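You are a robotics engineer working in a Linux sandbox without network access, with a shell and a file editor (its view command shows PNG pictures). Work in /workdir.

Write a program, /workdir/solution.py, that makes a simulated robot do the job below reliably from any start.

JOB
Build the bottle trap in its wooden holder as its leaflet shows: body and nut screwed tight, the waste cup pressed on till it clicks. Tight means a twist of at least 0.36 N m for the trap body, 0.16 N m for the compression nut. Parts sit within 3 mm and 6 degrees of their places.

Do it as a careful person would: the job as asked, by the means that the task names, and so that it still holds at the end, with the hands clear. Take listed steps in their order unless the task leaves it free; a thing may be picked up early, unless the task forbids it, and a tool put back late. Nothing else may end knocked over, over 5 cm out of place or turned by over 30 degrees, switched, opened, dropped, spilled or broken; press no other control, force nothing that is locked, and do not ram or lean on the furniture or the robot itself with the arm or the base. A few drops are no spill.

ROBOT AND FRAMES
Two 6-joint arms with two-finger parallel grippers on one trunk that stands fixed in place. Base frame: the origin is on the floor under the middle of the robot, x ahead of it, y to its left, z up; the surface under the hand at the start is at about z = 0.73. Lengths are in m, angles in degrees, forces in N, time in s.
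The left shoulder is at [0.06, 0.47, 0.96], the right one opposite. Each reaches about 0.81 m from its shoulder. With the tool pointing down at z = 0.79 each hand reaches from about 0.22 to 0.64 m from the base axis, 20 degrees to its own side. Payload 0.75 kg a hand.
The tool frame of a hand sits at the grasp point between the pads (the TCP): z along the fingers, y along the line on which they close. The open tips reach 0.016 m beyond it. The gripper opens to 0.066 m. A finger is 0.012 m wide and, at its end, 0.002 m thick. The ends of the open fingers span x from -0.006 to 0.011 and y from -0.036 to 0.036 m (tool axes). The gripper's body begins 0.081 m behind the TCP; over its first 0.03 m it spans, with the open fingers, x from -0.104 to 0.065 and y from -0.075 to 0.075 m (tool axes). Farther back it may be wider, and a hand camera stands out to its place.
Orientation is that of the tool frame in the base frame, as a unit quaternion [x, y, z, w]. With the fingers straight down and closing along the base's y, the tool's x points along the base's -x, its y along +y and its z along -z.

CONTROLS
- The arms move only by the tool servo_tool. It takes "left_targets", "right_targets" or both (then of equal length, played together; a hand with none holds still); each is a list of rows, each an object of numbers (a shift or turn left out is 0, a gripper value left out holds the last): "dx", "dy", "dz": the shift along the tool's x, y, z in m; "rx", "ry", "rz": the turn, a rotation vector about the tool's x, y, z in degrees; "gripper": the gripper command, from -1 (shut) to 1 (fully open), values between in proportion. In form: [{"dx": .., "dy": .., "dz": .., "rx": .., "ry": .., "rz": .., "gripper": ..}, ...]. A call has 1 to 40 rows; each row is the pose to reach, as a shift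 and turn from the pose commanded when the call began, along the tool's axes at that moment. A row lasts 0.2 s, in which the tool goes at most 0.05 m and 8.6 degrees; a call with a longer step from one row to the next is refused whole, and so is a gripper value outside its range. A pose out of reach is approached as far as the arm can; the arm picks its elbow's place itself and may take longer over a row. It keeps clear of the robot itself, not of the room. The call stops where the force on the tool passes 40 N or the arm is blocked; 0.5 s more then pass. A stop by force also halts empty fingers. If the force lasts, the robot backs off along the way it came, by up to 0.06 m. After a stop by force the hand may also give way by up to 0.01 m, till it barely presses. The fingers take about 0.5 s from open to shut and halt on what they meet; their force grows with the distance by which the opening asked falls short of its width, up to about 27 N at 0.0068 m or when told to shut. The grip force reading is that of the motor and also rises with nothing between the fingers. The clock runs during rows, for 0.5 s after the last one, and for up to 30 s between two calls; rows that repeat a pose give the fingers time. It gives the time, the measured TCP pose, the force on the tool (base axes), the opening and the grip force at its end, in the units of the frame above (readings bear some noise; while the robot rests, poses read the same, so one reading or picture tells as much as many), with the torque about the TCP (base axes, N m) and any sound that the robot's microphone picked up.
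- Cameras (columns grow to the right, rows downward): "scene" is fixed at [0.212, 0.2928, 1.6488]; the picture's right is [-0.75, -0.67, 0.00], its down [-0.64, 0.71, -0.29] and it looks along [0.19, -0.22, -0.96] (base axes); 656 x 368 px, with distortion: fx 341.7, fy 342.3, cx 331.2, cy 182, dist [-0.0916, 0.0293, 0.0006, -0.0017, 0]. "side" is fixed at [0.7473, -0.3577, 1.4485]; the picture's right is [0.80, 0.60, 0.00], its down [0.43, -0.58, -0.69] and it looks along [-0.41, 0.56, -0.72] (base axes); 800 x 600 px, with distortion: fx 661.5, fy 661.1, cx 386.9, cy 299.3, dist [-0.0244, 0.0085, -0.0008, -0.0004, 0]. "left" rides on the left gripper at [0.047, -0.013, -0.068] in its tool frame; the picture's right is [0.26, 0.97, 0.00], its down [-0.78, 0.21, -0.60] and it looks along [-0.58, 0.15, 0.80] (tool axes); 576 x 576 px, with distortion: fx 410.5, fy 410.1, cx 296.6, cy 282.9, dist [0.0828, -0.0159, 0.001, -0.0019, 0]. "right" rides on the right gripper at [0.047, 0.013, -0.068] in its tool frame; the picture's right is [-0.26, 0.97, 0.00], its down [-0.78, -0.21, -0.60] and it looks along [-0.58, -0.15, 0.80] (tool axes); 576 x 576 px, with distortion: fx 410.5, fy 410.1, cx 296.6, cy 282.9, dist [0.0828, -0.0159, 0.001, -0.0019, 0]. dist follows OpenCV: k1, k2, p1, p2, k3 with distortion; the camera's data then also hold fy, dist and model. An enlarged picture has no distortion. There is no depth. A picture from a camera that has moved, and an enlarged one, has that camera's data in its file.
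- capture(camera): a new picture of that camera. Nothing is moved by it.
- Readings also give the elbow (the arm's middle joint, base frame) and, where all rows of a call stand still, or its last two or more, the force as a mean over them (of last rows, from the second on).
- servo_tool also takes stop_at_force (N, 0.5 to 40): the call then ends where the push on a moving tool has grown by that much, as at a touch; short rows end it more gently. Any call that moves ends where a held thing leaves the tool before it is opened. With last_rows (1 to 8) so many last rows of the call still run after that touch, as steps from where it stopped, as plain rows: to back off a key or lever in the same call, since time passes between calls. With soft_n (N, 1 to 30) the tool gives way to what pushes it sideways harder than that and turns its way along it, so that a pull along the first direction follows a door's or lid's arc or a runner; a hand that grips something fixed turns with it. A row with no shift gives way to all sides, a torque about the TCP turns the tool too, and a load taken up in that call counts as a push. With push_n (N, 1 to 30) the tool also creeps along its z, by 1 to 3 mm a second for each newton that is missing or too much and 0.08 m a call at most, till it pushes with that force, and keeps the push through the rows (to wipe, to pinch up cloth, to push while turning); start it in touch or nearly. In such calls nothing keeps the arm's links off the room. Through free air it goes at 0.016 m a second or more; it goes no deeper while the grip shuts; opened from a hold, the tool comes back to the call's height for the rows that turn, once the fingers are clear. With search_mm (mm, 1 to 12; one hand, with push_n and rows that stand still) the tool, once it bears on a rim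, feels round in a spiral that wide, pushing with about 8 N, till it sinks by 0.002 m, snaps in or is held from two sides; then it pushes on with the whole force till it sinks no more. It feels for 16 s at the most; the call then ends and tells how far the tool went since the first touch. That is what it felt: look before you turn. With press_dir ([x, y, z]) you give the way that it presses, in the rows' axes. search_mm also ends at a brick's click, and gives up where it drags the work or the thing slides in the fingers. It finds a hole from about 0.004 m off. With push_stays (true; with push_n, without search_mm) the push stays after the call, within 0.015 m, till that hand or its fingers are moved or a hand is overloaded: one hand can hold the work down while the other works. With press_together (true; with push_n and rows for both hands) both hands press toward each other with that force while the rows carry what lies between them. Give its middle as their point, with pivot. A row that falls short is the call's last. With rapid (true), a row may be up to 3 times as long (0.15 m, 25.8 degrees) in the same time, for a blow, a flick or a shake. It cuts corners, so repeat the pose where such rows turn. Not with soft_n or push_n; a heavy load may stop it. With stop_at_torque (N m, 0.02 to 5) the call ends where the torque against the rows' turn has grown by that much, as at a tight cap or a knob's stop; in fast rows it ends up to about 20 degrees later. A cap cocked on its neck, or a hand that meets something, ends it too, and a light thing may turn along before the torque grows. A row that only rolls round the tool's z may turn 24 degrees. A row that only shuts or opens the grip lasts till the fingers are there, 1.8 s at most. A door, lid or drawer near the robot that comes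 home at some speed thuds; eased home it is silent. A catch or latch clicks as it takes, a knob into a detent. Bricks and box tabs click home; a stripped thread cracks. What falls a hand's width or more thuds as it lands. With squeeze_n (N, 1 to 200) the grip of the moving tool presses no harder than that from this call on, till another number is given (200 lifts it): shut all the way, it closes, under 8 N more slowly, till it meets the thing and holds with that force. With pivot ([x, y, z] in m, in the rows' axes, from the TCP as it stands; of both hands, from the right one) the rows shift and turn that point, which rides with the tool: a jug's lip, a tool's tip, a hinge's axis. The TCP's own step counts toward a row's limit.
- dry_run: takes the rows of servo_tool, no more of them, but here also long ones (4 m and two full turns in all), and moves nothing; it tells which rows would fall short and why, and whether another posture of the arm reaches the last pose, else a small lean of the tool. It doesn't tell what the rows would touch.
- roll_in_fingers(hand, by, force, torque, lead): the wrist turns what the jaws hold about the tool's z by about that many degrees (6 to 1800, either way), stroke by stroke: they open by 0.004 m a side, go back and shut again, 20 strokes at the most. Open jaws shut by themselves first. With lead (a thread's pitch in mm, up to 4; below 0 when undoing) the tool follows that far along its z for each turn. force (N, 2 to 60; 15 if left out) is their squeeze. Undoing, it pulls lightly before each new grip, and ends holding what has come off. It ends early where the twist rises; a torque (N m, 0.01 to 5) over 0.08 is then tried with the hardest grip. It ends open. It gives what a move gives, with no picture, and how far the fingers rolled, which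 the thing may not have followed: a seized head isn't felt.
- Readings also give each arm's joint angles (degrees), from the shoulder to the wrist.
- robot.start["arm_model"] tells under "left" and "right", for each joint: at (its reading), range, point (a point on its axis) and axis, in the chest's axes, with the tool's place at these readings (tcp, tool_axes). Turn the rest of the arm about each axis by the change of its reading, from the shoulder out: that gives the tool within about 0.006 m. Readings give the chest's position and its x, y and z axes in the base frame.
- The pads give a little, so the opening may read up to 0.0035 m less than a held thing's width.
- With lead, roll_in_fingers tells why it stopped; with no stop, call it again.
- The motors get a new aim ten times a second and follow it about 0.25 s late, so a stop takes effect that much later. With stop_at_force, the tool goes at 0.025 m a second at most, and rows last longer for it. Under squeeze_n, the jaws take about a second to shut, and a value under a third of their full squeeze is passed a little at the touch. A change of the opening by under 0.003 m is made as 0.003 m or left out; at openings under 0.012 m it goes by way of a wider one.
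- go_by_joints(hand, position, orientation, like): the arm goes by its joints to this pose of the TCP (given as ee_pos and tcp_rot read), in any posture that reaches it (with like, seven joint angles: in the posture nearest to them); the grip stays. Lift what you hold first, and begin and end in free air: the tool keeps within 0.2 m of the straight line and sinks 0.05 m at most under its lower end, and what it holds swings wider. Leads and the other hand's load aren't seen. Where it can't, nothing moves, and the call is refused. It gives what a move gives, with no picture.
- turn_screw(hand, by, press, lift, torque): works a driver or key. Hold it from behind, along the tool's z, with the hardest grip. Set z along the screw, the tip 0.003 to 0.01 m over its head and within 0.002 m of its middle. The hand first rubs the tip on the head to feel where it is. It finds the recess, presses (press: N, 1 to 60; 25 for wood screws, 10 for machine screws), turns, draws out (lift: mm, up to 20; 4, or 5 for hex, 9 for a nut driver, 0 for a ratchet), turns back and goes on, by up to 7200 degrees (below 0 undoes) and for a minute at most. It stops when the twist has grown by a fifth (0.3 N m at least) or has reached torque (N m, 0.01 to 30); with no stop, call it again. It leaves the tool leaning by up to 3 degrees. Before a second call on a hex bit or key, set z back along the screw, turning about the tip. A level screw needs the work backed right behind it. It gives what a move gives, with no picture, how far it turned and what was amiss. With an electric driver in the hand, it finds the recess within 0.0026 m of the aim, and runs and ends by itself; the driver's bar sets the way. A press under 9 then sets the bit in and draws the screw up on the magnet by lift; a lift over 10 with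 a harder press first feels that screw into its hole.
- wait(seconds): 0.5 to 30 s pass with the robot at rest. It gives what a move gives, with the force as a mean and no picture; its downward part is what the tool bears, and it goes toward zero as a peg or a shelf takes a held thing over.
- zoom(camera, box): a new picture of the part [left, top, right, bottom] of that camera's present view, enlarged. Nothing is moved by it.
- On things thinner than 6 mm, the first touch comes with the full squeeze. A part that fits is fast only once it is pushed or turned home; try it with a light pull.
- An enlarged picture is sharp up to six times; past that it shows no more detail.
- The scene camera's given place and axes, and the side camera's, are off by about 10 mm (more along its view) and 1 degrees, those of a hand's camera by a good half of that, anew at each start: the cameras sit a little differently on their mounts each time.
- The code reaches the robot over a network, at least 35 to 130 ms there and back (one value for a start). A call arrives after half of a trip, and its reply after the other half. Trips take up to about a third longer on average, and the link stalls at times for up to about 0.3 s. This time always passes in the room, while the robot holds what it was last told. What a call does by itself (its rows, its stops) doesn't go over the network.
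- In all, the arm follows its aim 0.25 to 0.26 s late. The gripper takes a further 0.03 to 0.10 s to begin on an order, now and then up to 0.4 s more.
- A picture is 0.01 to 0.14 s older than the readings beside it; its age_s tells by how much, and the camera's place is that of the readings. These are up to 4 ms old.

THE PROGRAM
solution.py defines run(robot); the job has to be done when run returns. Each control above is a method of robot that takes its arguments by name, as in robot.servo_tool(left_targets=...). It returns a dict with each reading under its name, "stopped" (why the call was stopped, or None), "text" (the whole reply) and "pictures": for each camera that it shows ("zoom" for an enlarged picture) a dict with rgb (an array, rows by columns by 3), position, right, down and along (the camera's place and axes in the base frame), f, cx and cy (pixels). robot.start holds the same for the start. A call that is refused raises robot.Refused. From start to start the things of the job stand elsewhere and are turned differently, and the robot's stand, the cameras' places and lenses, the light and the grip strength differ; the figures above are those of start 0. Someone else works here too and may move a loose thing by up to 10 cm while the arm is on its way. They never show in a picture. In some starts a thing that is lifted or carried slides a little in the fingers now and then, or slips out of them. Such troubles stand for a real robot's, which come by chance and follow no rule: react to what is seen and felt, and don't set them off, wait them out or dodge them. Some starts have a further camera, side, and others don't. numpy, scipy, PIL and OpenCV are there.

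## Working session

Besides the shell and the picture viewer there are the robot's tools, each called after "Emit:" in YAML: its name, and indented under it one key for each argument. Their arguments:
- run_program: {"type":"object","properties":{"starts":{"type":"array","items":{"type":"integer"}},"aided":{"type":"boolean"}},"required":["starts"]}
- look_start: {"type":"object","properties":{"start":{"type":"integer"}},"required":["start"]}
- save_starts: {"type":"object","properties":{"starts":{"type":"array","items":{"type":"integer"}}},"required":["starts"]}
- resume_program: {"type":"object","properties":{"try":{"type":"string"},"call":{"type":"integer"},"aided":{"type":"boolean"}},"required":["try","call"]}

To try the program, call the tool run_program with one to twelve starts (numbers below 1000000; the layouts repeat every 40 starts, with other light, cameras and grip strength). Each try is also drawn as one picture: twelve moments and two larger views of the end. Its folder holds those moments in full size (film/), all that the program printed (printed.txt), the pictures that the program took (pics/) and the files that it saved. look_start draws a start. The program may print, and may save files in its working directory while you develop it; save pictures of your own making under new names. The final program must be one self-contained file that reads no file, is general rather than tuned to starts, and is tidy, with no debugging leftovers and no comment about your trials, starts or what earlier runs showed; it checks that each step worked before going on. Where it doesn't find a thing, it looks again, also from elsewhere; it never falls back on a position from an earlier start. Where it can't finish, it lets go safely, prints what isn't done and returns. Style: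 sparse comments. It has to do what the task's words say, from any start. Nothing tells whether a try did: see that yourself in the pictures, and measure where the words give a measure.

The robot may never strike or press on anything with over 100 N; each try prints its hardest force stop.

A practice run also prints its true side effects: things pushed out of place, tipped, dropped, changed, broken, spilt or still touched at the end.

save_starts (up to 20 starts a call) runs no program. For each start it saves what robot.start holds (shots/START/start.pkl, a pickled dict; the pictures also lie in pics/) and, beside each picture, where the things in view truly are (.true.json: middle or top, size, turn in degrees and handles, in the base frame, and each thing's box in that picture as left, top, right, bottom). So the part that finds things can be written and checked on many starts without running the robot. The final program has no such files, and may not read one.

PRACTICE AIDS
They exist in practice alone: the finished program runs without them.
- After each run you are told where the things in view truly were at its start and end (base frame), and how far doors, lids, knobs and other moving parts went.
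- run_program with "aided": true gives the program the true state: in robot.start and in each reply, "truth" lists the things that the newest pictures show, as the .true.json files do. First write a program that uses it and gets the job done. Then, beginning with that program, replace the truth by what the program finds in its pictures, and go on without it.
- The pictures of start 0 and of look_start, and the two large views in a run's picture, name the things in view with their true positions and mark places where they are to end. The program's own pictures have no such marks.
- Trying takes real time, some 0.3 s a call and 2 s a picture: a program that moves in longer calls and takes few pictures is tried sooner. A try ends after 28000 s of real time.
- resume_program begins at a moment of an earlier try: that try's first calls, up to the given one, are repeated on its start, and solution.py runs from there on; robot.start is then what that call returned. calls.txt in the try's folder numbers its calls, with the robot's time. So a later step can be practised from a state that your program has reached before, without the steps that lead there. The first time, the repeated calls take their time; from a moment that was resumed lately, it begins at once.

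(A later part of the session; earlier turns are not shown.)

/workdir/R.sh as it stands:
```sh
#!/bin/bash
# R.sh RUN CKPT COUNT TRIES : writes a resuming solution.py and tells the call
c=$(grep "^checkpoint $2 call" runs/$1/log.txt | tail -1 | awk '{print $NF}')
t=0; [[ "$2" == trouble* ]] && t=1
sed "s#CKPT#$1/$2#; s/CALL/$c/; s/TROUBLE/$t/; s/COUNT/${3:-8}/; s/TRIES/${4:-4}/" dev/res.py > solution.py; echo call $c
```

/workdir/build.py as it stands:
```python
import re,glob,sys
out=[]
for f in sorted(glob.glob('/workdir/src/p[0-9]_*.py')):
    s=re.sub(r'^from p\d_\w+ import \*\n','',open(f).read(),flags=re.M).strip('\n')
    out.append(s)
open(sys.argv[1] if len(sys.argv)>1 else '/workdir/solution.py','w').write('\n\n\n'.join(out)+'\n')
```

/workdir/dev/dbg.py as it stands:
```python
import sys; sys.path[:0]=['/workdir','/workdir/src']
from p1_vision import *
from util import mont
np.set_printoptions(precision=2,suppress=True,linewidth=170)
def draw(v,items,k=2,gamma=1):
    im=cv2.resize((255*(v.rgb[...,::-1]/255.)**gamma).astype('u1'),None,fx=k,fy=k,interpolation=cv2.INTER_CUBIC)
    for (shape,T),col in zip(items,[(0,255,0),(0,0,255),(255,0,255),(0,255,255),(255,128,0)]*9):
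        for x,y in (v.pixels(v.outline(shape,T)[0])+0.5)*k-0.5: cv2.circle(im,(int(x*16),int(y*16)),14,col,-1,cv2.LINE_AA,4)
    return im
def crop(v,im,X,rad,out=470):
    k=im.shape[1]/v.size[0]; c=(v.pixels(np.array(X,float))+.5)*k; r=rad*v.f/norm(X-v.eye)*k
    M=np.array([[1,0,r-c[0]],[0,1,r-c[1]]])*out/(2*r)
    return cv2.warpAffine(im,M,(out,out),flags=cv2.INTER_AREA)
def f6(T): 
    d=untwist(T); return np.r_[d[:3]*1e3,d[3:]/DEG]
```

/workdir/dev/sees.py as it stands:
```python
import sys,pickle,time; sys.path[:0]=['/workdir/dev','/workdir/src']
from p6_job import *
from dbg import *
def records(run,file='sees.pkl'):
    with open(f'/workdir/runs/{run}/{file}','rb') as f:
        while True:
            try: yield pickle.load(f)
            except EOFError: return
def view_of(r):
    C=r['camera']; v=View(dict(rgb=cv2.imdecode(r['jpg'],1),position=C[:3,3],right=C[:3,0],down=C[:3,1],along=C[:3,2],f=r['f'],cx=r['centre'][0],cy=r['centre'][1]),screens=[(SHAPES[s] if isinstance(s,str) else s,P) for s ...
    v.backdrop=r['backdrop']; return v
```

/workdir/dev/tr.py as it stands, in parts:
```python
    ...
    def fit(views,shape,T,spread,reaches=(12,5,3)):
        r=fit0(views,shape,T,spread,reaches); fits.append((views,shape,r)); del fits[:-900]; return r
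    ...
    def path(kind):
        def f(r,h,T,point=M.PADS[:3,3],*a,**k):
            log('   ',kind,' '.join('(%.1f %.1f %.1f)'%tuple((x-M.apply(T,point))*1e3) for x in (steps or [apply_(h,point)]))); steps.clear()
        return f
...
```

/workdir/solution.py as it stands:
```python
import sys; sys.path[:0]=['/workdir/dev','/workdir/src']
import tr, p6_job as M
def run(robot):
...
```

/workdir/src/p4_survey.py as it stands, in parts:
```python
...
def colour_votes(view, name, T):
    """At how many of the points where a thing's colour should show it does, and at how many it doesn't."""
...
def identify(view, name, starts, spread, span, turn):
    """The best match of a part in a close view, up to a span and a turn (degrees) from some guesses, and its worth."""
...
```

```bash
cd /workdir && cat runs/089_start63/solution.py; ls -d src_* /tmp/src* 2>/dev/null; cat > t75.py <<'E'
import sys,glob,os; sys.path[:0]=['dev','src']
from sees import *
np.set_printoptions(precision=3,suppress=True,linewidth=200)
for r in records('089_start63'):
    if r['n'] in (38,40):
        v=view_of(r); name=r['name']; print(r['args'],len(r['starts']),[s if isinstance(s,str) else 'f' for s,_ in r['screens']])
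        T,w=identify(v,name,r['starts'],r['args'][0],r['args'][1],6); f=fit(v,SHAPES[name],T,r['args'][0],(4,3)); print(w,f.score,f.count,f.share,colour_votes(v,name,T))
E
python t75.py
```

```text
import sys; sys.path[:0]=['/workdir/dev','/workdir/src']
import tr, p6_job as M
from p6_job import *
PAR=[3,1.1]
def hover(self, hand, tool, seat):
    h,tol=PAR
    for attempt in range(7):
        view = self.check_load(hand)
        neck = self.things[seat.on]
        view.screens += [(SHAPES[hand.load[0]], hand.tool @ hand.load[1])] + self.around(seat.on, neck)
        neck, worth = M.identify(view, seat.on, [neck], spread_of(0.8, 0.3), 3 * MM, 0)
        if worth > 0.46:
            self.things[seat.on] = levelled(seat.on, neck)
        miss, leeway = hand.miss(*tool(seat.mouth + h)) / MM, 1 + 0.13 * attempt
        if abs(miss[2]) < tol * leeway and norm(miss[:2]) < 0.55 * leeway:
            tr.log.last=(h,attempt,worth,miss)
            return True
        hand.settle(*tool(seat.mouth + h), within=0.45 * MM, slack=tol * MM, tries=4)
    return False
def run(robot):
    M.Builder.hover=hover
    tr.install(M); job=M.Builder(tr.Counted(robot)); name='tube seal'
    job.persist(3,job.prepare)
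    for n in ('bowl','body','tube'): job.persist(10,job.fit_part,n)
    OUT=Hold(4,41,pitches(0,30)); k=[0]
    def cycle():
        if job.stacked(name): job.inspect(name)
        else: job.locate(name)
        if job.stacked(name):
            if job.started(name) and not job.home(name): job.slide_down(name); job.inspect(name)
            if job.home(name):
                job.things[name]=job.seat(name,67.8)
                cost,hand,hold,grasp=job.best_grasp(name,job.things[name],OUT,[(OUT.pitches[:,None]/(20*DEG))**2]*2,['tube'])
                job.pick(name,hand,hold,grasp); job.set_down(hand)
                job.locate(name)
        PAR[:]=[(3,1.1),(2,0.9),(4.5,1.1)][k[0]%3]; k[0]+=1; was=job.stacked(name); job.moved=[]; job.failures=[]
        job.carry(name)
        h,a,w,m=tr.log.last
        print('R %.1f att %d neck %.2f xy %.1f z %.1f %s ->'%(h,a,w,norm(m[:2]),h+m[2],'stack' if was else 'table'),np.round(job.seating(name),1))
    for i in range(12): job.persist(3,cycle)
    job.persist(2,job.let_go); job.persist(2,job.park)
src_049
src_065
src_072
src_078
src_081
src_084
src_085
src_088
(array([0.006, 0.006, 0.002, 0.02 , 0.02 , 0.   ]), 0.012) 1 ['f', 'holder', 'bowl', 'body', 'tube']
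0.8632778970944767 0.8691244726415797 46 0.26436781609195403 (np.int64(12), np.int64(0))
(array([0.006, 0.006, 0.002, 0.02 , 0.02 , 0.   ]), 0.012) 1 ['f', 'holder', 'bowl', 'body', 'tube']
0.8221164899733708 0.8232102888372786 76 0.4318181818181818 (np.int64(12), np.int64(0))
```

```bash
cd /workdir && ./R.sh 089_start62 trouble633 1 5 && sed -i "s/^    if 1: job.persist/    job.fixed.append('bowl seal')\n    if 1: job.persist/" solution.py && cat solution.py
```

```text
call 633
import sys; sys.path[:0]=['/workdir/dev','/workdir/src']
import tr, p6_job as M
def run(robot):
    tr.install(M); robot=tr.Counted(robot); robot.calls=633
    job=tr.load('/workdir/runs/089_start62/trouble633.pkl',robot)
    job.fixed.append('bowl seal')
    if 1: job.persist(2,job.let_go)
    for name in [n for n in M.PARTS if n not in job.fixed][:1]:
        if not job.persist(5,job.fit_part,name): print('failed',name); break
```

Emit:
resume_program:
  try: "089_start62"
  call: 633

```text
start 62: the program ran to its end; ended at 1236 s after 167 calls; force stops 0; side effects: none; picture: runs/091_start62/film.png
truly, at the start (base frame, m): trap bowl middle [0.412, -0.111, 0.76], turned -153.0 degrees; bowl seal middle [0.268, 0.103, 0.746], turned -67.0 degrees; inlet tube middle [0.586, 0.059, 0.782], turned -108.0 degrees; tube seal middle [0.298, 0.029, 0.747], turned -67.0 degrees; basket strainer middle [0.299, 0.237, 0.744], turned 172.0 degrees; trap body middle [0.462, 0.198, 0.756], turned 27.0 degrees; compression nut middle [0.559, -0.168, 0.742], turned 37.0 degrees; waste cup middle [0.311, -0.097, 0.749], turned 81.0 degrees; seal rest middle [0.281, 0.07, 0.737], turned 23.0 degrees; tube stand middle [0.525, -0.085, 0.747], turned -90.0 degrees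; soap tank middle [0.31, 0.36, 0.753], turned -90.0 degrees; drip dish middle [0.395, 0.36, 0.738], turned -90.0 degrees; bristle head middle [0.49, 0.36, 0.749], turned -90.0 degrees; plate divider middle [0.375, -0.53, 0.778], turned -90.0 degrees; plate divider middle [0.415, -0.53, 0.778], turned -90.0 degrees; plate divider middle [0.455, -0.53, 0.778], turned -90.0 degrees
truly, at the end (base frame, m): trap bowl middle [0.435, 0.04, 0.768], turned -90.0 degrees; bowl seal middle [0.268, 0.104, 0.746], turned -67.0 degrees; inlet tube middle [0.434, 0.04, 0.853], turned -130.0 degrees; tube seal middle [0.434, 0.04, 0.872], turned -95.0 degrees; basket strainer middle [0.299, 0.237, 0.744], turned 172.0 degrees; trap body middle [0.437, 0.029, 0.826], turned -78.0 degrees; compression nut middle [0.559, -0.168, 0.742], turned 37.0 degrees; waste cup middle [0.311, -0.097, 0.749], turned 81.0 degrees; seal rest middle [0.281, 0.072, 0.737], turned 23.0 degrees; tube stand middle [0.525, -0.085, 0.747], turned -90.0 degrees; plate divider middle [0.375, -0.53, 0.778], turned -90.0 degrees; plate divider middle [0.415, -0.53, 0.778], turned -90.0 degrees; drip dish middle [0.395, 0.36, 0.738], turned -90.0 degrees; trap leaflet middle [0.771, 0.083, 0.863], turned -91.0 degrees; bristle head middle [0.49, 0.36, 0.749], turned -90.0 degrees; soap tank middle [0.31, 0.36, 0.753], turned -90.0 degrees
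```

```bash
cd /workdir && python build.py && cp solution.py /tmp/built_092.py && rm -rf src_092 && cp -r src src_092 && awk 'length>120' solution.py; wc solution.py; python -m pyflakes solution.py 2>&1 | head; grep -n "print(\|open(\|pickle\|truth\|sleep" solution.py; grep -n "#" solution.py | cut -c1-150; python -c "import solution"
```

```text
 1875 12345 95114 solution.py
python3.13: No module named pyflakes
1864:                print('%s: %s' % (type(trouble).__name__, trouble))
1871:        print('The trap is built.')
1873:        print('Not fitted:', ', '.join(name for name in PARTS if name not in job.fixed))
24:# ---------------------------------------------------------------- geometry
88:# ------------------------------------------------------------------ shapes
89:# Sizes are given in mm. A shape is a list of solids; each yields edge points and blocks rays.
281:# ------------------------------------------------------------------ vision
423:    weakest = (hits @ ways / np.maximum(ways.sum(0), 0.15 * len(hits))).min()  # one straight edge alone is no match
460:# -------------------------------------------------------------------- arms
466:    # joint offsets, sag, base shift and turn, camera shift and turn
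492:    # kinematics
566:    # readings
580:    # motion
652:# ------------------------------------------------------------------- hands
780:# ------------------------------------------------------------------ survey
799:# The usual ways in which a thing rests on the table, each with the turn after which it looks the same.
814:# A circle (radius, height) on each thing, and how much lighter and how much redder than the table it is there.
897:        wrong *= found.score < 0.78 or found.share < 0.4  # on a clear match, pale patches are sheen
899:        knob_up = name == 'strainer' and lean_of(found.pose) < 60 * DEG  # the rim alone would fit the empty cup
1062:# ---------------------------------------------------------------- planning
1095:# The first hold of each part is the one by which it is fitted; the others serve to set it down elsewhere.
1108:# Other leans (degrees) in which a part can be let go, so that it ends upright or on its side.
1116:# Each part's place: the thing it goes onto, and the heights on that thing (mm) at which the part's foot is
1117:# when the two meet, when it comes to rest, and when it is home.
1124:# The leaflet has the outlet on the right, and the body gets tight 913 degrees after its thread takes.
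1372:# ---------------------------------------------------------------- handling
1446:                rough = search(copy(view), shape, holder, spread, 0.02 if shots else 0.06)  # frees its edge maps
1520:            least += 0.08  # the stack's own edges could pass for the part's
1589:        self.failures.append(self.things[name] @ grasp)  # until it has worked
1668:# --------------------------------------------------------------------- job
1690:                self.examine(name, [self.things[name]], spread_of(4, 2), 12 * MM)  # its hexagon shows only from aside
```

Emit:
run_program:
  starts: [30,31,32,33,34,35,36,37,38,39]

```text
start 30: the program ran to its end; ended at 1370 s after 891 calls; force stops 0; side effects: none; picture: runs/092_start30/film.png
truly, at the start (base frame, m): trap bowl middle [0.405, -0.003, 0.76], turned 20.0 degrees; bowl seal middle [0.274, -0.128, 0.746], turned -97.0 degrees; inlet tube middle [0.571, -0.06, 0.782], turned 108.0 degrees; tube seal middle [0.265, -0.208, 0.747], turned -97.0 degrees; basket strainer middle [0.282, 0.039, 0.744], turned 119.0 degrees; trap body middle [0.563, 0.093, 0.756], turned -67.0 degrees; compression nut middle [0.612, -0.238, 0.742], turned 153.0 degrees; waste cup middle [0.423, -0.253, 0.749], turned 42.0 degrees; soap tank middle [0.31, 0.21, 0.753], turned -90.0 degrees; drip dish middle [0.395, 0.21, 0.738], turned -90.0 degrees; bristle head middle [0.49, 0.21, 0.749], turned -90.0 degrees; seal rest middle [0.27, -0.163, 0.737], turned -7.0 degrees; tube stand middle [0.525, -0.235, 0.747], turned -90.0 degrees; tank cap middle [0.565, 0.21, 0.739], turned -90.0 degrees
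truly, at the end (base frame, m): trap bowl middle [0.435, -0.11, 0.768], turned -33.0 degrees; bowl seal middle [0.434, -0.11, 0.784], turned -159.0 degrees; inlet tube middle [0.435, -0.111, 0.853], turned 87.0 degrees; tube seal middle [0.435, -0.111, 0.872], turned -49.0 degrees; basket strainer middle [0.434, -0.112, 0.929], turned 89.0 degrees; trap body middle [0.435, -0.121, 0.826], turned -88.0 degrees; compression nut middle [0.435, -0.11, 0.867], turned 12.0 degrees; waste cup middle [0.435, -0.111, 0.911], turned 2.0 degrees; plate divider middle [0.375, -0.68, 0.778], turned -90.0 degrees; plate divider middle [0.415, -0.68, 0.778], turned -90.0 degrees; plate divider middle [0.455, -0.68, 0.778], turned -90.0 degrees; green tea towel middle [0.401, 0.559, 0.754], its own corners [[0.395, 0.577, 0.733], [0.489, 0.449, 0.745], [0.32, 0.484, 0.733], [0.361, 0.692, 0.733]], 23% lying open; plate divider middle [0.495, -0.68, 0.778], turned -90.0 degrees; divider block middle [0.455, -0.68, 0.741], turned -90.0 degrees; plate divider middle [0.535, -0.68, 0.778], turned -90.0 degrees
The trap is built.

start 31: the program ran to its end; ended at 1249 s after 835 calls; force stops 0; side effects: none; picture: runs/092_start31/film.png
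truly, at the start (base frame, m): trap bowl middle [0.598, 0.055, 0.76], turned 17.0 degrees; bowl seal middle [0.319, 0.045, 0.746], turned -107.0 degrees; inlet tube middle [0.529, -0.196, 0.782], turned -42.0 degrees; tube seal middle [0.296, -0.031, 0.747], turned -107.0 degrees; basket strainer middle [0.347, 0.2, 0.744], turned 31.0 degrees; trap body middle [0.46, 0.167, 0.756], turned 89.0 degrees; compression nut middle [0.311, -0.226, 0.742], turned 111.0 degrees; waste cup middle [0.314, -0.135, 0.749], turned -60.0 degrees; soap tank middle [0.31, 0.31, 0.753], turned -90.0 degrees; drip dish middle [0.395, 0.31, 0.738], turned -90.0 degrees; seal rest middle [0.309, 0.012, 0.737], turned -17.0 degrees; bristle head middle [0.49, 0.31, 0.749], turned -90.0 degrees; tank cap middle [0.565, 0.31, 0.739], turned -90.0 degrees; tube stand middle [0.525, -0.135, 0.747], turned -90.0 degrees; trap leaflet middle [0.775, 0.001, 0.863], turned -89.0 degrees
truly, at the end (base frame, m): trap bowl middle [0.435, -0.01, 0.768], turned 27.0 degrees; bowl seal middle [0.435, -0.01, 0.784], turned -120.0 degrees; inlet tube middle [0.435, -0.009, 0.853], turned -43.0 degrees; tube seal middle [0.435, -0.01, 0.872], turned -145.0 degrees; basket strainer middle [0.435, -0.009, 0.929], turned -109.0 degrees; trap body middle [0.435, -0.022, 0.826], turned -88.0 degrees; compression nut middle [0.435, -0.01, 0.867], turned 50.0 degrees; waste cup middle [0.435, -0.009, 0.911], turned -140.0 degrees; plate divider middle [0.375, -0.58, 0.778], turned -90.0 degrees; plate divider middle [0.415, -0.58, 0.778], turned -90.0 degrees; green tea towel middle [0.401, 0.659, 0.754], its own corners [[0.395, 0.677, 0.733], [0.489, 0.549, 0.745], [0.32, 0.584, 0.733], [0.361, 0.792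, 0.733]], 23% lying open; plate divider middle [0.455, -0.58, 0.778], turned -90.0 degrees; plate divider middle [0.495, -0.58, 0.778], turned -90.0 degrees; divider block middle [0.455, -0.58, 0.741], turned -90.0 degrees; plate divider middle [0.535, -0.58, 0.778], turned -90.0 degrees
The trap is built.

start 32: the program ran to its end; ended at 1510 s after 968 calls; force stops 0; side effects: none; picture: runs/092_start32/film.png
truly, at the start (base frame, m): trap bowl middle [0.458, 0.296, 0.76], turned 82.0 degrees; bowl seal middle [0.358, 0.183, 0.746], turned -110.0 degrees; inlet tube middle [0.554, -0.091, 0.782], turned 88.0 degrees; tube seal middle [0.331, 0.108, 0.747], turned -110.0 degrees; basket strainer middle [0.59, 0.087, 0.744], turned -47.0 degrees; trap body middle [0.612, 0.19, 0.756], turned -98.0 degrees; compression nut middle [0.473, -0.086, 0.742], turned 85.0 degrees; waste cup middle [0.345, -0.081, 0.749], turned 33.0 degrees; seal rest middle [0.346, 0.15, 0.737], turned -20.0 degrees; soap tank middle [0.36, 0.41, 0.753], turned -90.0 degrees; tube stand middle [0.575, -0.035, 0.747], turned -90.0 degrees; drip dish middle [0.445, 0.41, 0.738], turned -90.0 degrees; bristle head middle [0.54, 0.41, 0.749], turned -90.0 degrees; tank cap middle [0.615, 0.41, 0.739], turned -90.0 degrees; plate divider middle [0.425, -0.48, 0.778], turned -90.0 degrees
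truly, at the end (base frame, m): trap bowl middle [0.485, 0.09, 0.768], turned 27.0 degrees; bowl seal middle [0.485, 0.091, 0.784], turned 5.0 degrees; inlet tube middle [0.485, 0.09, 0.853], turned 151.0 degrees; tube seal middle [0.485, 0.09, 0.872], turned -57.0 degrees; basket strainer middle [0.485, 0.091, 0.929], turned 62.0 degrees; trap body middle [0.485, 0.079, 0.826], turned -89.0 degrees; compression nut middle [0.485, 0.09, 0.867], turned -135.0 degrees; waste cup middle [0.485, 0.09, 0.911], turned 53.0 degrees; plate divider middle [0.425, -0.48, 0.778], turned -90.0 degrees; green tea towel middle [0.451, 0.759, 0.754], its own corners [[0.445, 0.777, 0.733], [0.539, 0.649, 0.745], [0.37, 0.684, 0.733], [0.411, 0.892, 0.733]], 23% lying open; plate divider middle [0.465, -0.48, 0.778], turned -90.0 degrees; soap tank middle [0.36, 0.41, 0.753], turned -90.0 degrees; plate divider middle [0.505, -0.48, 0.778], turned -90.0 degrees
Trouble: the nut is not where it was
The trap is built.

start 33: the program ran to its end; ended at 1295 s after 871 calls; force stops 0; side effects: none; picture: runs/092_start33/film.png
truly, at the start (base frame, m): trap bowl middle [0.383, 0.098, 0.76], turned -103.0 degrees; bowl seal middle [0.322, -0.06, 0.746], turned -90.0 degrees; inlet tube middle [0.627, -0.253, 0.782], turned 71.0 degrees; tube seal middle [0.321, -0.14, 0.747], turned -90.0 degrees; basket strainer middle [0.452, -0.289, 0.744], turned 8.0 degrees; trap body middle [0.621, -0.135, 0.756], turned 9.0 degrees; compression nut middle [0.335, -0.32, 0.742], turned -166.0 degrees; waste cup middle [0.344, -0.233, 0.749], turned -96.0 degrees; seal rest middle [0.322, -0.095, 0.737], turned 0.0 degrees; soap tank middle [0.36, 0.21, 0.753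], turned -90.0 degrees; plate divider middle [0.425, -0.68, 0.778], turned -90.0 degrees; drip dish middle [0.445, 0.21, 0.738], turned -90.0 degrees; tube stand middle [0.571, -0.28, 0.747], turned -89.0 degrees; plate divider middle [0.465, -0.68, 0.778], turned -90.0 degrees; plate divider middle [0.505, -0.68, 0.778], turned -90.0 degrees; plate divider middle [0.545, -0.68, 0.778], turned -90.0 degrees
truly, at the end (base frame, m): trap bowl middle [0.485, -0.11, 0.768], turned 146.0 degrees; bowl seal middle [0.484, -0.11, 0.784], turned -104.0 degrees; inlet tube middle [0.485, -0.11, 0.853], turned 90.0 degrees; tube seal middle [0.484, -0.11, 0.872], turned -162.0 degrees; basket strainer middle [0.485, -0.11, 0.929], turned -41.0 degrees; trap body middle [0.485, -0.121, 0.826], turned -90.0 degrees; compression nut middle [0.485, -0.11, 0.867], turned 113.0 degrees; waste cup middle [0.485, -0.11, 0.911], turned 179.0 degrees; plate divider middle [0.425, -0.68, 0.778], turned -90.0 degrees; plate divider middle [0.465, -0.68, 0.778], turned -90.0 degrees; green tea towel middle [0.451, 0.559, 0.754], its own corners [[0.445, 0.577, 0.733], [0.539, 0.449, 0.745], [0.37, 0.484, 0.733], [0.411, 0.692, 0.733]], 23% lying open; plate divider middle [0.505, -0.68, 0.778], turned -90.0 degrees; divider block middle [0.505, -0.68, 0.741], turned -90.0 degrees; plate divider middle [0.545, -0.68, 0.778], turned -90.0 degrees
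The trap is built.

start 34: the program ran to its end; ended at 1300 s after 860 calls; force stops 0; side effects: none; picture: runs/092_start34/film.png
truly, at the start (base frame, m): trap bowl middle [0.443, 0.061, 0.76], turned -72.0 degrees; bowl seal middle [0.328, -0.03, 0.746], turned -94.0 degrees; inlet tube middle [0.308, -0.198, 0.782], turned 0.0 degrees; tube seal middle [0.321, -0.109, 0.747], turned -94.0 degrees; basket strainer middle [0.426, 0.15, 0.744], turned -141.0 degrees; trap body middle [0.581, 0.135, 0.756], turned -165.0 degrees; compression nut middle [0.428, -0.222, 0.742], turned 84.0 degrees; waste cup middle [0.628, -0.005, 0.749], turned -19.0 degrees; seal rest middle [0.325, -0.065, 0.737], turned -4.0 degrees; tube stand middle [0.575, -0.185, 0.747], turned -90.0 degrees; soap tank middle [0.36, 0.26, 0.753], turned -90.0 degrees; drip dish middle [0.445, 0.26, 0.738], turned -90.0 degrees; bristle head middle [0.54, 0.26, 0.749], turned -90.0 degrees
truly, at the end (base frame, m): trap bowl middle [0.485, -0.06, 0.768], turned -93.0 degrees; bowl seal middle [0.485, -0.06, 0.784], turned 140.0 degrees; inlet tube middle [0.485, -0.059, 0.853], turned 60.0 degrees; tube seal middle [0.485, -0.059, 0.872], turned -35.0 degrees; basket strainer middle [0.485, -0.059, 0.929], turned 118.0 degrees; trap body middle [0.485, -0.071, 0.826], turned -90.0 degrees; compression nut middle [0.485, -0.06, 0.867], turned -17.0 degrees; waste cup middle [0.485, -0.059, 0.911], turned -149.0 degrees; plate divider middle [0.425, -0.63, 0.778], turned -90.0 degrees; plate divider middle [0.465, -0.63, 0.778], turned -90.0 degrees; green tea towel middle [0.451, 0.609, 0.754], its own corners [[0.445, 0.627, 0.733], [0.538, 0.499, 0.745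], [0.37, 0.535, 0.733], [0.41, 0.743, 0.733]], 23% lying open; plate divider middle [0.505, -0.63, 0.778], turned -90.0 degrees; divider block middle [0.505, -0.63, 0.741], turned -90.0 degrees; plate divider middle [0.545, -0.63, 0.778], turned -90.0 degrees
The trap is built.

start 35: the program ran to its end; ended at 1559 s after 986 calls; force stops 0; side effects: none; picture: runs/092_start35/film.png
truly, at the start (base frame, m): trap bowl middle [0.541, 0.105, 0.76], turned -52.0 degrees; bowl seal middle [0.254, -0.007, 0.746], turned -91.0 degrees; inlet tube middle [0.324, 0.1, 0.782], turned 86.0 degrees; tube seal middle [0.253, -0.087, 0.747], turned -91.0 degrees; basket strainer middle [0.449, -0.126, 0.744], turned 162.0 degrees; trap body middle [0.586, -0.018, 0.756], turned -82.0 degrees; compression nut middle [0.618, -0.135, 0.742], turned -149.0 degrees; waste cup middle [0.347, -0.151, 0.749], turned -26.0 degrees; seal rest middle [0.254, -0.042, 0.737], turned -1.0 degrees; soap tank middle [0.31, 0.31, 0.753], turned -90.0 degrees; tube stand middle [0.525, -0.135, 0.747], turned -90.0 degrees; drip dish middle [0.395, 0.31, 0.738], turned -90.0 degrees; bristle head middle [0.49, 0.31, 0.749], turned -90.0 degrees; tank cap middle [0.565, 0.31, 0.739], turned -90.0 degrees
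truly, at the end (base frame, m): trap bowl middle [0.435, -0.01, 0.768], turned -33.0 degrees; bowl seal middle [0.436, -0.01, 0.784], turned -21.0 degrees; inlet tube middle [0.435, -0.01, 0.853], turned 60.0 degrees; tube seal middle [0.435, -0.01, 0.872], turned 13.0 degrees; basket strainer middle [0.434, -0.011, 0.929], turned 112.0 degrees; trap body middle [0.435, -0.021, 0.826], turned -92.0 degrees; compression nut middle [0.435, -0.01, 0.867], turned 48.0 degrees; waste cup middle [0.435, -0.01, 0.911], turned -95.0 degrees; plate divider middle [0.375, -0.58, 0.778], turned -90.0 degrees; plate divider middle [0.415, -0.58, 0.778], turned -90.0 degrees; green tea towel middle [0.401, 0.659, 0.754], its own corners [[0.395, 0.677, 0.733], [0.489, 0.549, 0.745], [0.32, 0.584, 0.733], [0.361, 0.792, 0.733]], 23% lying open; plate divider middle [0.455, -0.58, 0.778], turned -90.0 degrees; plate divider middle [0.495, -0.58, 0.778], turned -90.0 degrees; divider block middle [0.455, -0.58, 0.741], turned -90.0 degrees; plate divider middle [0.535, -0.58, 0.778], turned -90.0 degrees
Trouble: the bowl is not where it should be
Trouble: the body is not tight
Trouble: the tube seal has missed its seat
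The trap is built.

start 36: the program ran to its end; ended at 1252 s after 826 calls; force stops 0; side effects: none; picture: runs/092_start36/film.png
truly, at the start (base frame, m): trap bowl middle [0.591, 0.059, 0.76], turned -91.0 degrees; bowl seal middle [0.294, 0.08, 0.746], turned -96.0 degrees; inlet tube middle [0.368, -0.138, 0.782], turned -150.0 degrees; tube seal middle [0.286, 0.0, 0.747], turned -96.0 degrees; basket strainer middle [0.448, 0.21, 0.744], turned -36.0 degrees; trap body middle [0.553, 0.313, 0.756], turned 112.0 degrees; compression nut middle [0.585, 0.153, 0.742], turned -3.0 degrees; waste cup middle [0.432, -0.047, 0.749], turned 57.0 degrees; bristle head middle [0.49, 0.41, 0.749], turned -90.0 degrees; drip dish middle [0.395, 0.41, 0.738], turned -90.0 degrees; soap tank middle [0.31, 0.41, 0.753], turned -90.0 degrees; tank cap middle [0.565, 0.41, 0.739], turned -90.0 degrees; seal rest middle [0.29, 0.045, 0.737], turned -6.0 degrees; trap leaflet middle [0.754, 0.122, 0.863], turned -90.0 degrees; tube stand middle [0.525, -0.035, 0.747], turned -90.0 degrees
truly, at the end (base frame, m): trap bowl middle [0.435, 0.09, 0.768], turned -153.0 degrees; bowl seal middle [0.436, 0.09, 0.784], turned -7.0 degrees; inlet tube middle [0.436, 0.091, 0.853], turned -160.0 degrees; tube seal middle [0.436, 0.09, 0.872], turned -6.0 degrees; basket strainer middle [0.436, 0.091, 0.929], turned 34.0 degrees; trap body middle [0.435, 0.079, 0.826], turned -91.0 degrees; compression nut middle [0.435, 0.09, 0.867], turned 156.0 degrees; waste cup middle [0.436, 0.091, 0.911], turned 77.0 degrees; green tea towel middle [0.401, 0.759, 0.754], its own corners [[0.395, 0.777, 0.733], [0.489, 0.649, 0.745], [0.32, 0.684, 0.733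], [0.361, 0.892, 0.733]], 23% lying open; plate divider middle [0.375, -0.48, 0.778], turned -90.0 degrees; plate divider middle [0.415, -0.48, 0.778], turned -90.0 degrees; soap tank middle [0.31, 0.41, 0.753], turned -90.0 degrees; plate divider middle [0.455, -0.48, 0.778], turned -90.0 degrees; plate divider middle [0.495, -0.48, 0.778], turned -90.0 degrees; divider block middle [0.455, -0.48, 0.741], turned -90.0 degrees; drip dish middle [0.395, 0.41, 0.738], turned -90.0 degrees
The trap is built.

start 37: the program ran to its end; ended at 1426 s after 974 calls; force stops 0; side effects: none; picture: runs/092_start37/film.png
truly, at the start (base frame, m): trap bowl middle [0.421, 0.054, 0.76], turned -109.0 degrees; bowl seal middle [0.263, -0.133, 0.746], turned -77.0 degrees; inlet tube middle [0.588, -0.106, 0.782], turned 55.0 degrees; tube seal middle [0.281, -0.211, 0.747], turned -77.0 degrees; basket strainer middle [0.285, 0.093, 0.744], turned -109.0 degrees; trap body middle [0.534, 0.008, 0.756], turned 131.0 degrees; compression nut middle [0.377, -0.231, 0.742], turned 135.0 degrees; waste cup middle [0.376, -0.035, 0.749], turned -2.0 degrees; seal rest middle [0.271, -0.167, 0.737], turned 13.0 degrees; tube stand middle [0.525, -0.235, 0.747], turned -90.0 degrees; soap tank middle [0.31, 0.21, 0.753], turned -90.0 degrees; drip dish middle [0.395, 0.21, 0.738], turned -90.0 degrees; bristle head middle [0.49, 0.21, 0.749], turned -90.0 degrees; tank cap middle [0.565, 0.21, 0.739], turned -90.0 degrees
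truly, at the end (base frame, m): trap bowl middle [0.435, -0.11, 0.768], turned 86.0 degrees; bowl seal middle [0.435, -0.111, 0.784], turned -171.0 degrees; inlet tube middle [0.434, -0.109, 0.853], turned 31.0 degrees; tube seal middle [0.434, -0.109, 0.872], turned -169.0 degrees; basket strainer middle [0.434, -0.11, 0.929], turned -84.0 degrees; trap body middle [0.435, -0.122, 0.826], turned -91.0 degrees; compression nut middle [0.435, -0.11, 0.867], turned -55.0 degrees; waste cup middle [0.434, -0.109, 0.911], turned 19.0 degrees; plate divider middle [0.375, -0.68, 0.778], turned -90.0 degrees; plate divider middle [0.415, -0.68, 0.778], turned -90.0 degrees; plate divider middle [0.455, -0.68, 0.778], turned -90.0 degrees; green tea towel middle [0.401, 0.559, 0.754], its own corners [[0.395, 0.577, 0.733], [0.489, 0.449, 0.745], [0.32, 0.484, 0.733], [0.361, 0.692, 0.733]], 23% lying open; plate divider middle [0.495, -0.68, 0.778], turned -90.0 degrees; divider block middle [0.455, -0.68, 0.741], turned -90.0 degrees; plate divider middle [0.535, -0.68, 0.778], turned -90.0 degrees
Trouble: the right arm was stopped: stopped in row 9 (right hand): the held thing left the tool; the commanded pose is now the measured one
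Trouble: the right arm was stopped: stopped in row 7 (right hand): the held thing left the tool; the commanded pose is now the measured one
Trouble: the strainer is not where it was
The trap is built.

start 38: the program ran to its end; ended at 1297 s after 854 calls; force stops 0; side effects: none; picture: runs/092_start38/film.png
truly, at the start (base frame, m): trap bowl middle [0.425, 0.17, 0.76], turned -10.0 degrees; bowl seal middle [0.31, -0.049, 0.746], turned -109.0 degrees; inlet tube middle [0.561, -0.261, 0.782], turned 36.0 degrees; tube seal middle [0.283, -0.125, 0.747], turned -109.0 degrees; basket strainer middle [0.382, 0.045, 0.744], turned -30.0 degrees; trap body middle [0.523, 0.114, 0.756], turned -149.0 degrees; compression nut middle [0.575, -0.041, 0.742], turned 92.0 degrees; waste cup middle [0.385, -0.247, 0.749], turned 41.0 degrees; soap tank middle [0.31, 0.26, 0.753], turned -90.0 degrees; seal rest middle [0.298, -0.082, 0.737], turned -19.0 degrees; drip dish middle [0.395, 0.26, 0.738], turned -90.0 degrees; bristle head middle [0.49, 0.26, 0.749], turned -90.0 degrees; tube stand middle [0.525, -0.185, 0.747], turned -90.0 degrees; tank cap middle [0.565, 0.26, 0.739], turned -90.0 degrees; trap leaflet middle [0.743, 0.013, 0.863], turned -83.0 degrees
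truly, at the end (base frame, m): trap bowl middle [0.435, -0.06, 0.768], turned -93.0 degrees; bowl seal middle [0.435, -0.06, 0.784], turned -172.0 degrees; inlet tube middle [0.435, -0.059, 0.853], turned 55.0 degrees; tube seal middle [0.435, -0.059, 0.872], turned -140.0 degrees; basket strainer middle [0.435, -0.06, 0.929], turned -60.0 degrees; trap body middle [0.435, -0.071, 0.826], turned -91.0 degrees; compression nut middle [0.435, -0.06, 0.867], turned 51.0 degrees; waste cup middle [0.435, -0.059, 0.911], turned -38.0 degrees; plate divider middle [0.375, -0.63, 0.778], turned -90.0 degrees; plate divider middle [0.415, -0.63, 0.778], turned -90.0 degrees; green tea towel middle [0.401, 0.609, 0.754], its own corners [[0.395, 0.627, 0.733], [0.489, 0.499, 0.745], [0.32, 0.534, 0.733], [0.361, 0.742, 0.733]], 23% lying open; plate divider middle [0.455, -0.63, 0.778], turned -90.0 degrees; plate divider middle [0.495, -0.63, 0.778], turned -90.0 degrees; divider block middle [0.455, -0.63, 0.741], turned -90.0 degrees; plate divider middle [0.535, -0.63, 0.778], turned -90.0 degrees
The trap is built.

start 39: the program ran to its end; ended at 1299 s after 806 calls; force stops 0; side effects: none; picture: runs/092_start39/film.png
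truly, at the start (base frame, m): trap bowl middle [0.569, 0.132, 0.76], turned -89.0 degrees; bowl seal middle [0.287, 0.136, 0.746], turned -108.0 degrees; inlet tube middle [0.602, -0.056, 0.782], turned 12.0 degrees; tube seal middle [0.262, 0.06, 0.747], turned -108.0 degrees; basket strainer middle [0.299, -0.078, 0.744], turned -81.0 degrees; trap body middle [0.486, 0.295, 0.756], turned 115.0 degrees; compression nut middle [0.434, -0.059, 0.742], turned -143.0 degrees; waste cup middle [0.336, 0.242, 0.749], turned -66.0 degrees; seal rest middle [0.276, 0.103, 0.737], turned -18.0 degrees; tube stand middle [0.525, -0.035, 0.747], turned -90.0 degrees; plate divider middle [0.375, -0.48, 0.778], turned -90.0 degrees; plate divider middle [0.415, -0.48, 0.778], turned -90.0 degrees
truly, at the end (base frame, m): trap bowl middle [0.435, 0.09, 0.768], turned -153.0 degrees; bowl seal middle [0.434, 0.091, 0.784], turned -2.0 degrees; inlet tube middle [0.435, 0.09, 0.853], turned 43.0 degrees; tube seal middle [0.435, 0.09, 0.872], turned 163.0 degrees; basket strainer middle [0.434, 0.09, 0.929], turned -61.0 degrees; trap body middle [0.434, 0.079, 0.826], turned -93.0 degrees; compression nut middle [0.435, 0.09, 0.867], turned 56.0 degrees; waste cup middle [0.435, 0.09, 0.911], turned 14.0 degrees; green tea towel middle [0.401, 0.759, 0.754], its own corners [[0.395, 0.777, 0.733], [0.488, 0.649, 0.745], [0.32, 0.685, 0.733], [0.36, 0.893, 0.733]], 23% lying open; plate divider middle [0.375, -0.48, 0.778], turned -90.0 degrees; plate divider middle [0.415, -0.48, 0.778], turned -90.0 degrees; soap tank middle [0.31, 0.41, 0.753], turned -90.0 degrees; plate divider middle [0.455, -0.48, 0.778], turned -90.0 degrees; plate divider middle [0.495, -0.48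, 0.778], turned -90.0 degrees; divider block middle [0.455, -0.48, 0.741], turned -90.0 degrees; drip dish middle [0.395, 0.41, 0.738], turned -90.0 degrees
The trap is built.
```

```bash
cd /workdir && ls runs/092_start30 runs/092_start30/film; head -c 1500 runs/092_start30/calls.txt; echo; tail -5 runs/092_start30/calls.txt | cut -c1-400; cat runs/092_start35/printed.txt; cmp solution.py /tmp/built_092.py && echo same
```

```text
runs/092_start30:
calls.txt
film
film.png
pics
printed.txt
solution.py

runs/092_start30/film:
00_0s.png
01_49s.png
02_96s.png
03_169s.png
04_239s.png
05_336s.png
06_467s.png
07_644s.png
08_838s.png
09_1042s.png
10_1218s.png
11_1370s.png
1 0.8 s go_by_joints
2 1.6 s go_by_joints
3 6.6 s servo_tool
4 10.6 s servo_tool
5 10.8 s zoom
6 10.9 s zoom
7 11.0 s zoom
8 11.1 s zoom
9 11.2 s zoom
10 11.3 s zoom
11 11.4 s zoom
12 11.5 s zoom
13 11.6 s zoom
14 11.7 s zoom
15 11.8 s zoom
16 11.9 s zoom
17 25.2 s servo_tool
18 26.2 s servo_tool
19 26.3 s capture
20 30.6 s servo_tool
21 31.6 s servo_tool
22 31.7 s capture
23 38.9 s servo_tool
24 40.1 s servo_tool
25 40.2 s capture
26 49.1 s servo_tool
27 51.1 s servo_tool
28 52.1 s servo_tool
29 52.2 s capture
30 56.4 s servo_tool
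31 57.4 s servo_tool
32 57.5 s capture
33 61.5 s servo_tool
34 62.5 s servo_tool
35 62.6 s capture
36 71.4 s servo_tool
37 74.4 s servo_tool
38 75.4 s servo_tool
39 75.5 s capture
40 80.3 s servo_tool
41 81.3 s servo_tool
42 81.4 s capture
43 87.0 s servo_tool
44 88.0 s servo_tool
45 88.1 s capture
46 95.5 s servo_tool
47 96.3 s go_by_joints
48 101.2 s servo_tool
49 102.2 s servo_tool
50 102.2 s capture
51 108.2 s servo_tool
52 109.2 s servo_tool
53 109.3 s capture
54 118.2 s servo_tool
55 119.8 s servo_tool
56 120.9 s servo_tool
57 121.0 s capture
58 129.8 s servo_tool
59 133.0 s servo_tool
60 134.0 s servo_tool
61 134.1 s capture
62 138.4 s servo_tool
63 139.4 s servo_tool
64 139.5 s capture
65 148.3 s servo_tool
66 149.3 s servo_tool
67 149.4 s capture
68 158.3 s servo_tool
69 159.1 s servo_tool
70 160.1 s servo_tool
71 160.2 s capture
72 169.1 s servo_tool
73 171.9 s servo_tool
74 172.9 s servo_tool
75 173.0 s capture
76 179.4 s servo_tool
77 1
887 1360.0 s servo_tool
888 1361.0 s servo_tool
889 1363.4 s servo_tool
890 1368.8 s servo_tool
891 1369.6 s go_by_joints
Trouble: the bowl is not where it should be
Trouble: the body is not tight
Trouble: the tube seal has missed its seat
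The trap is built.
same
```

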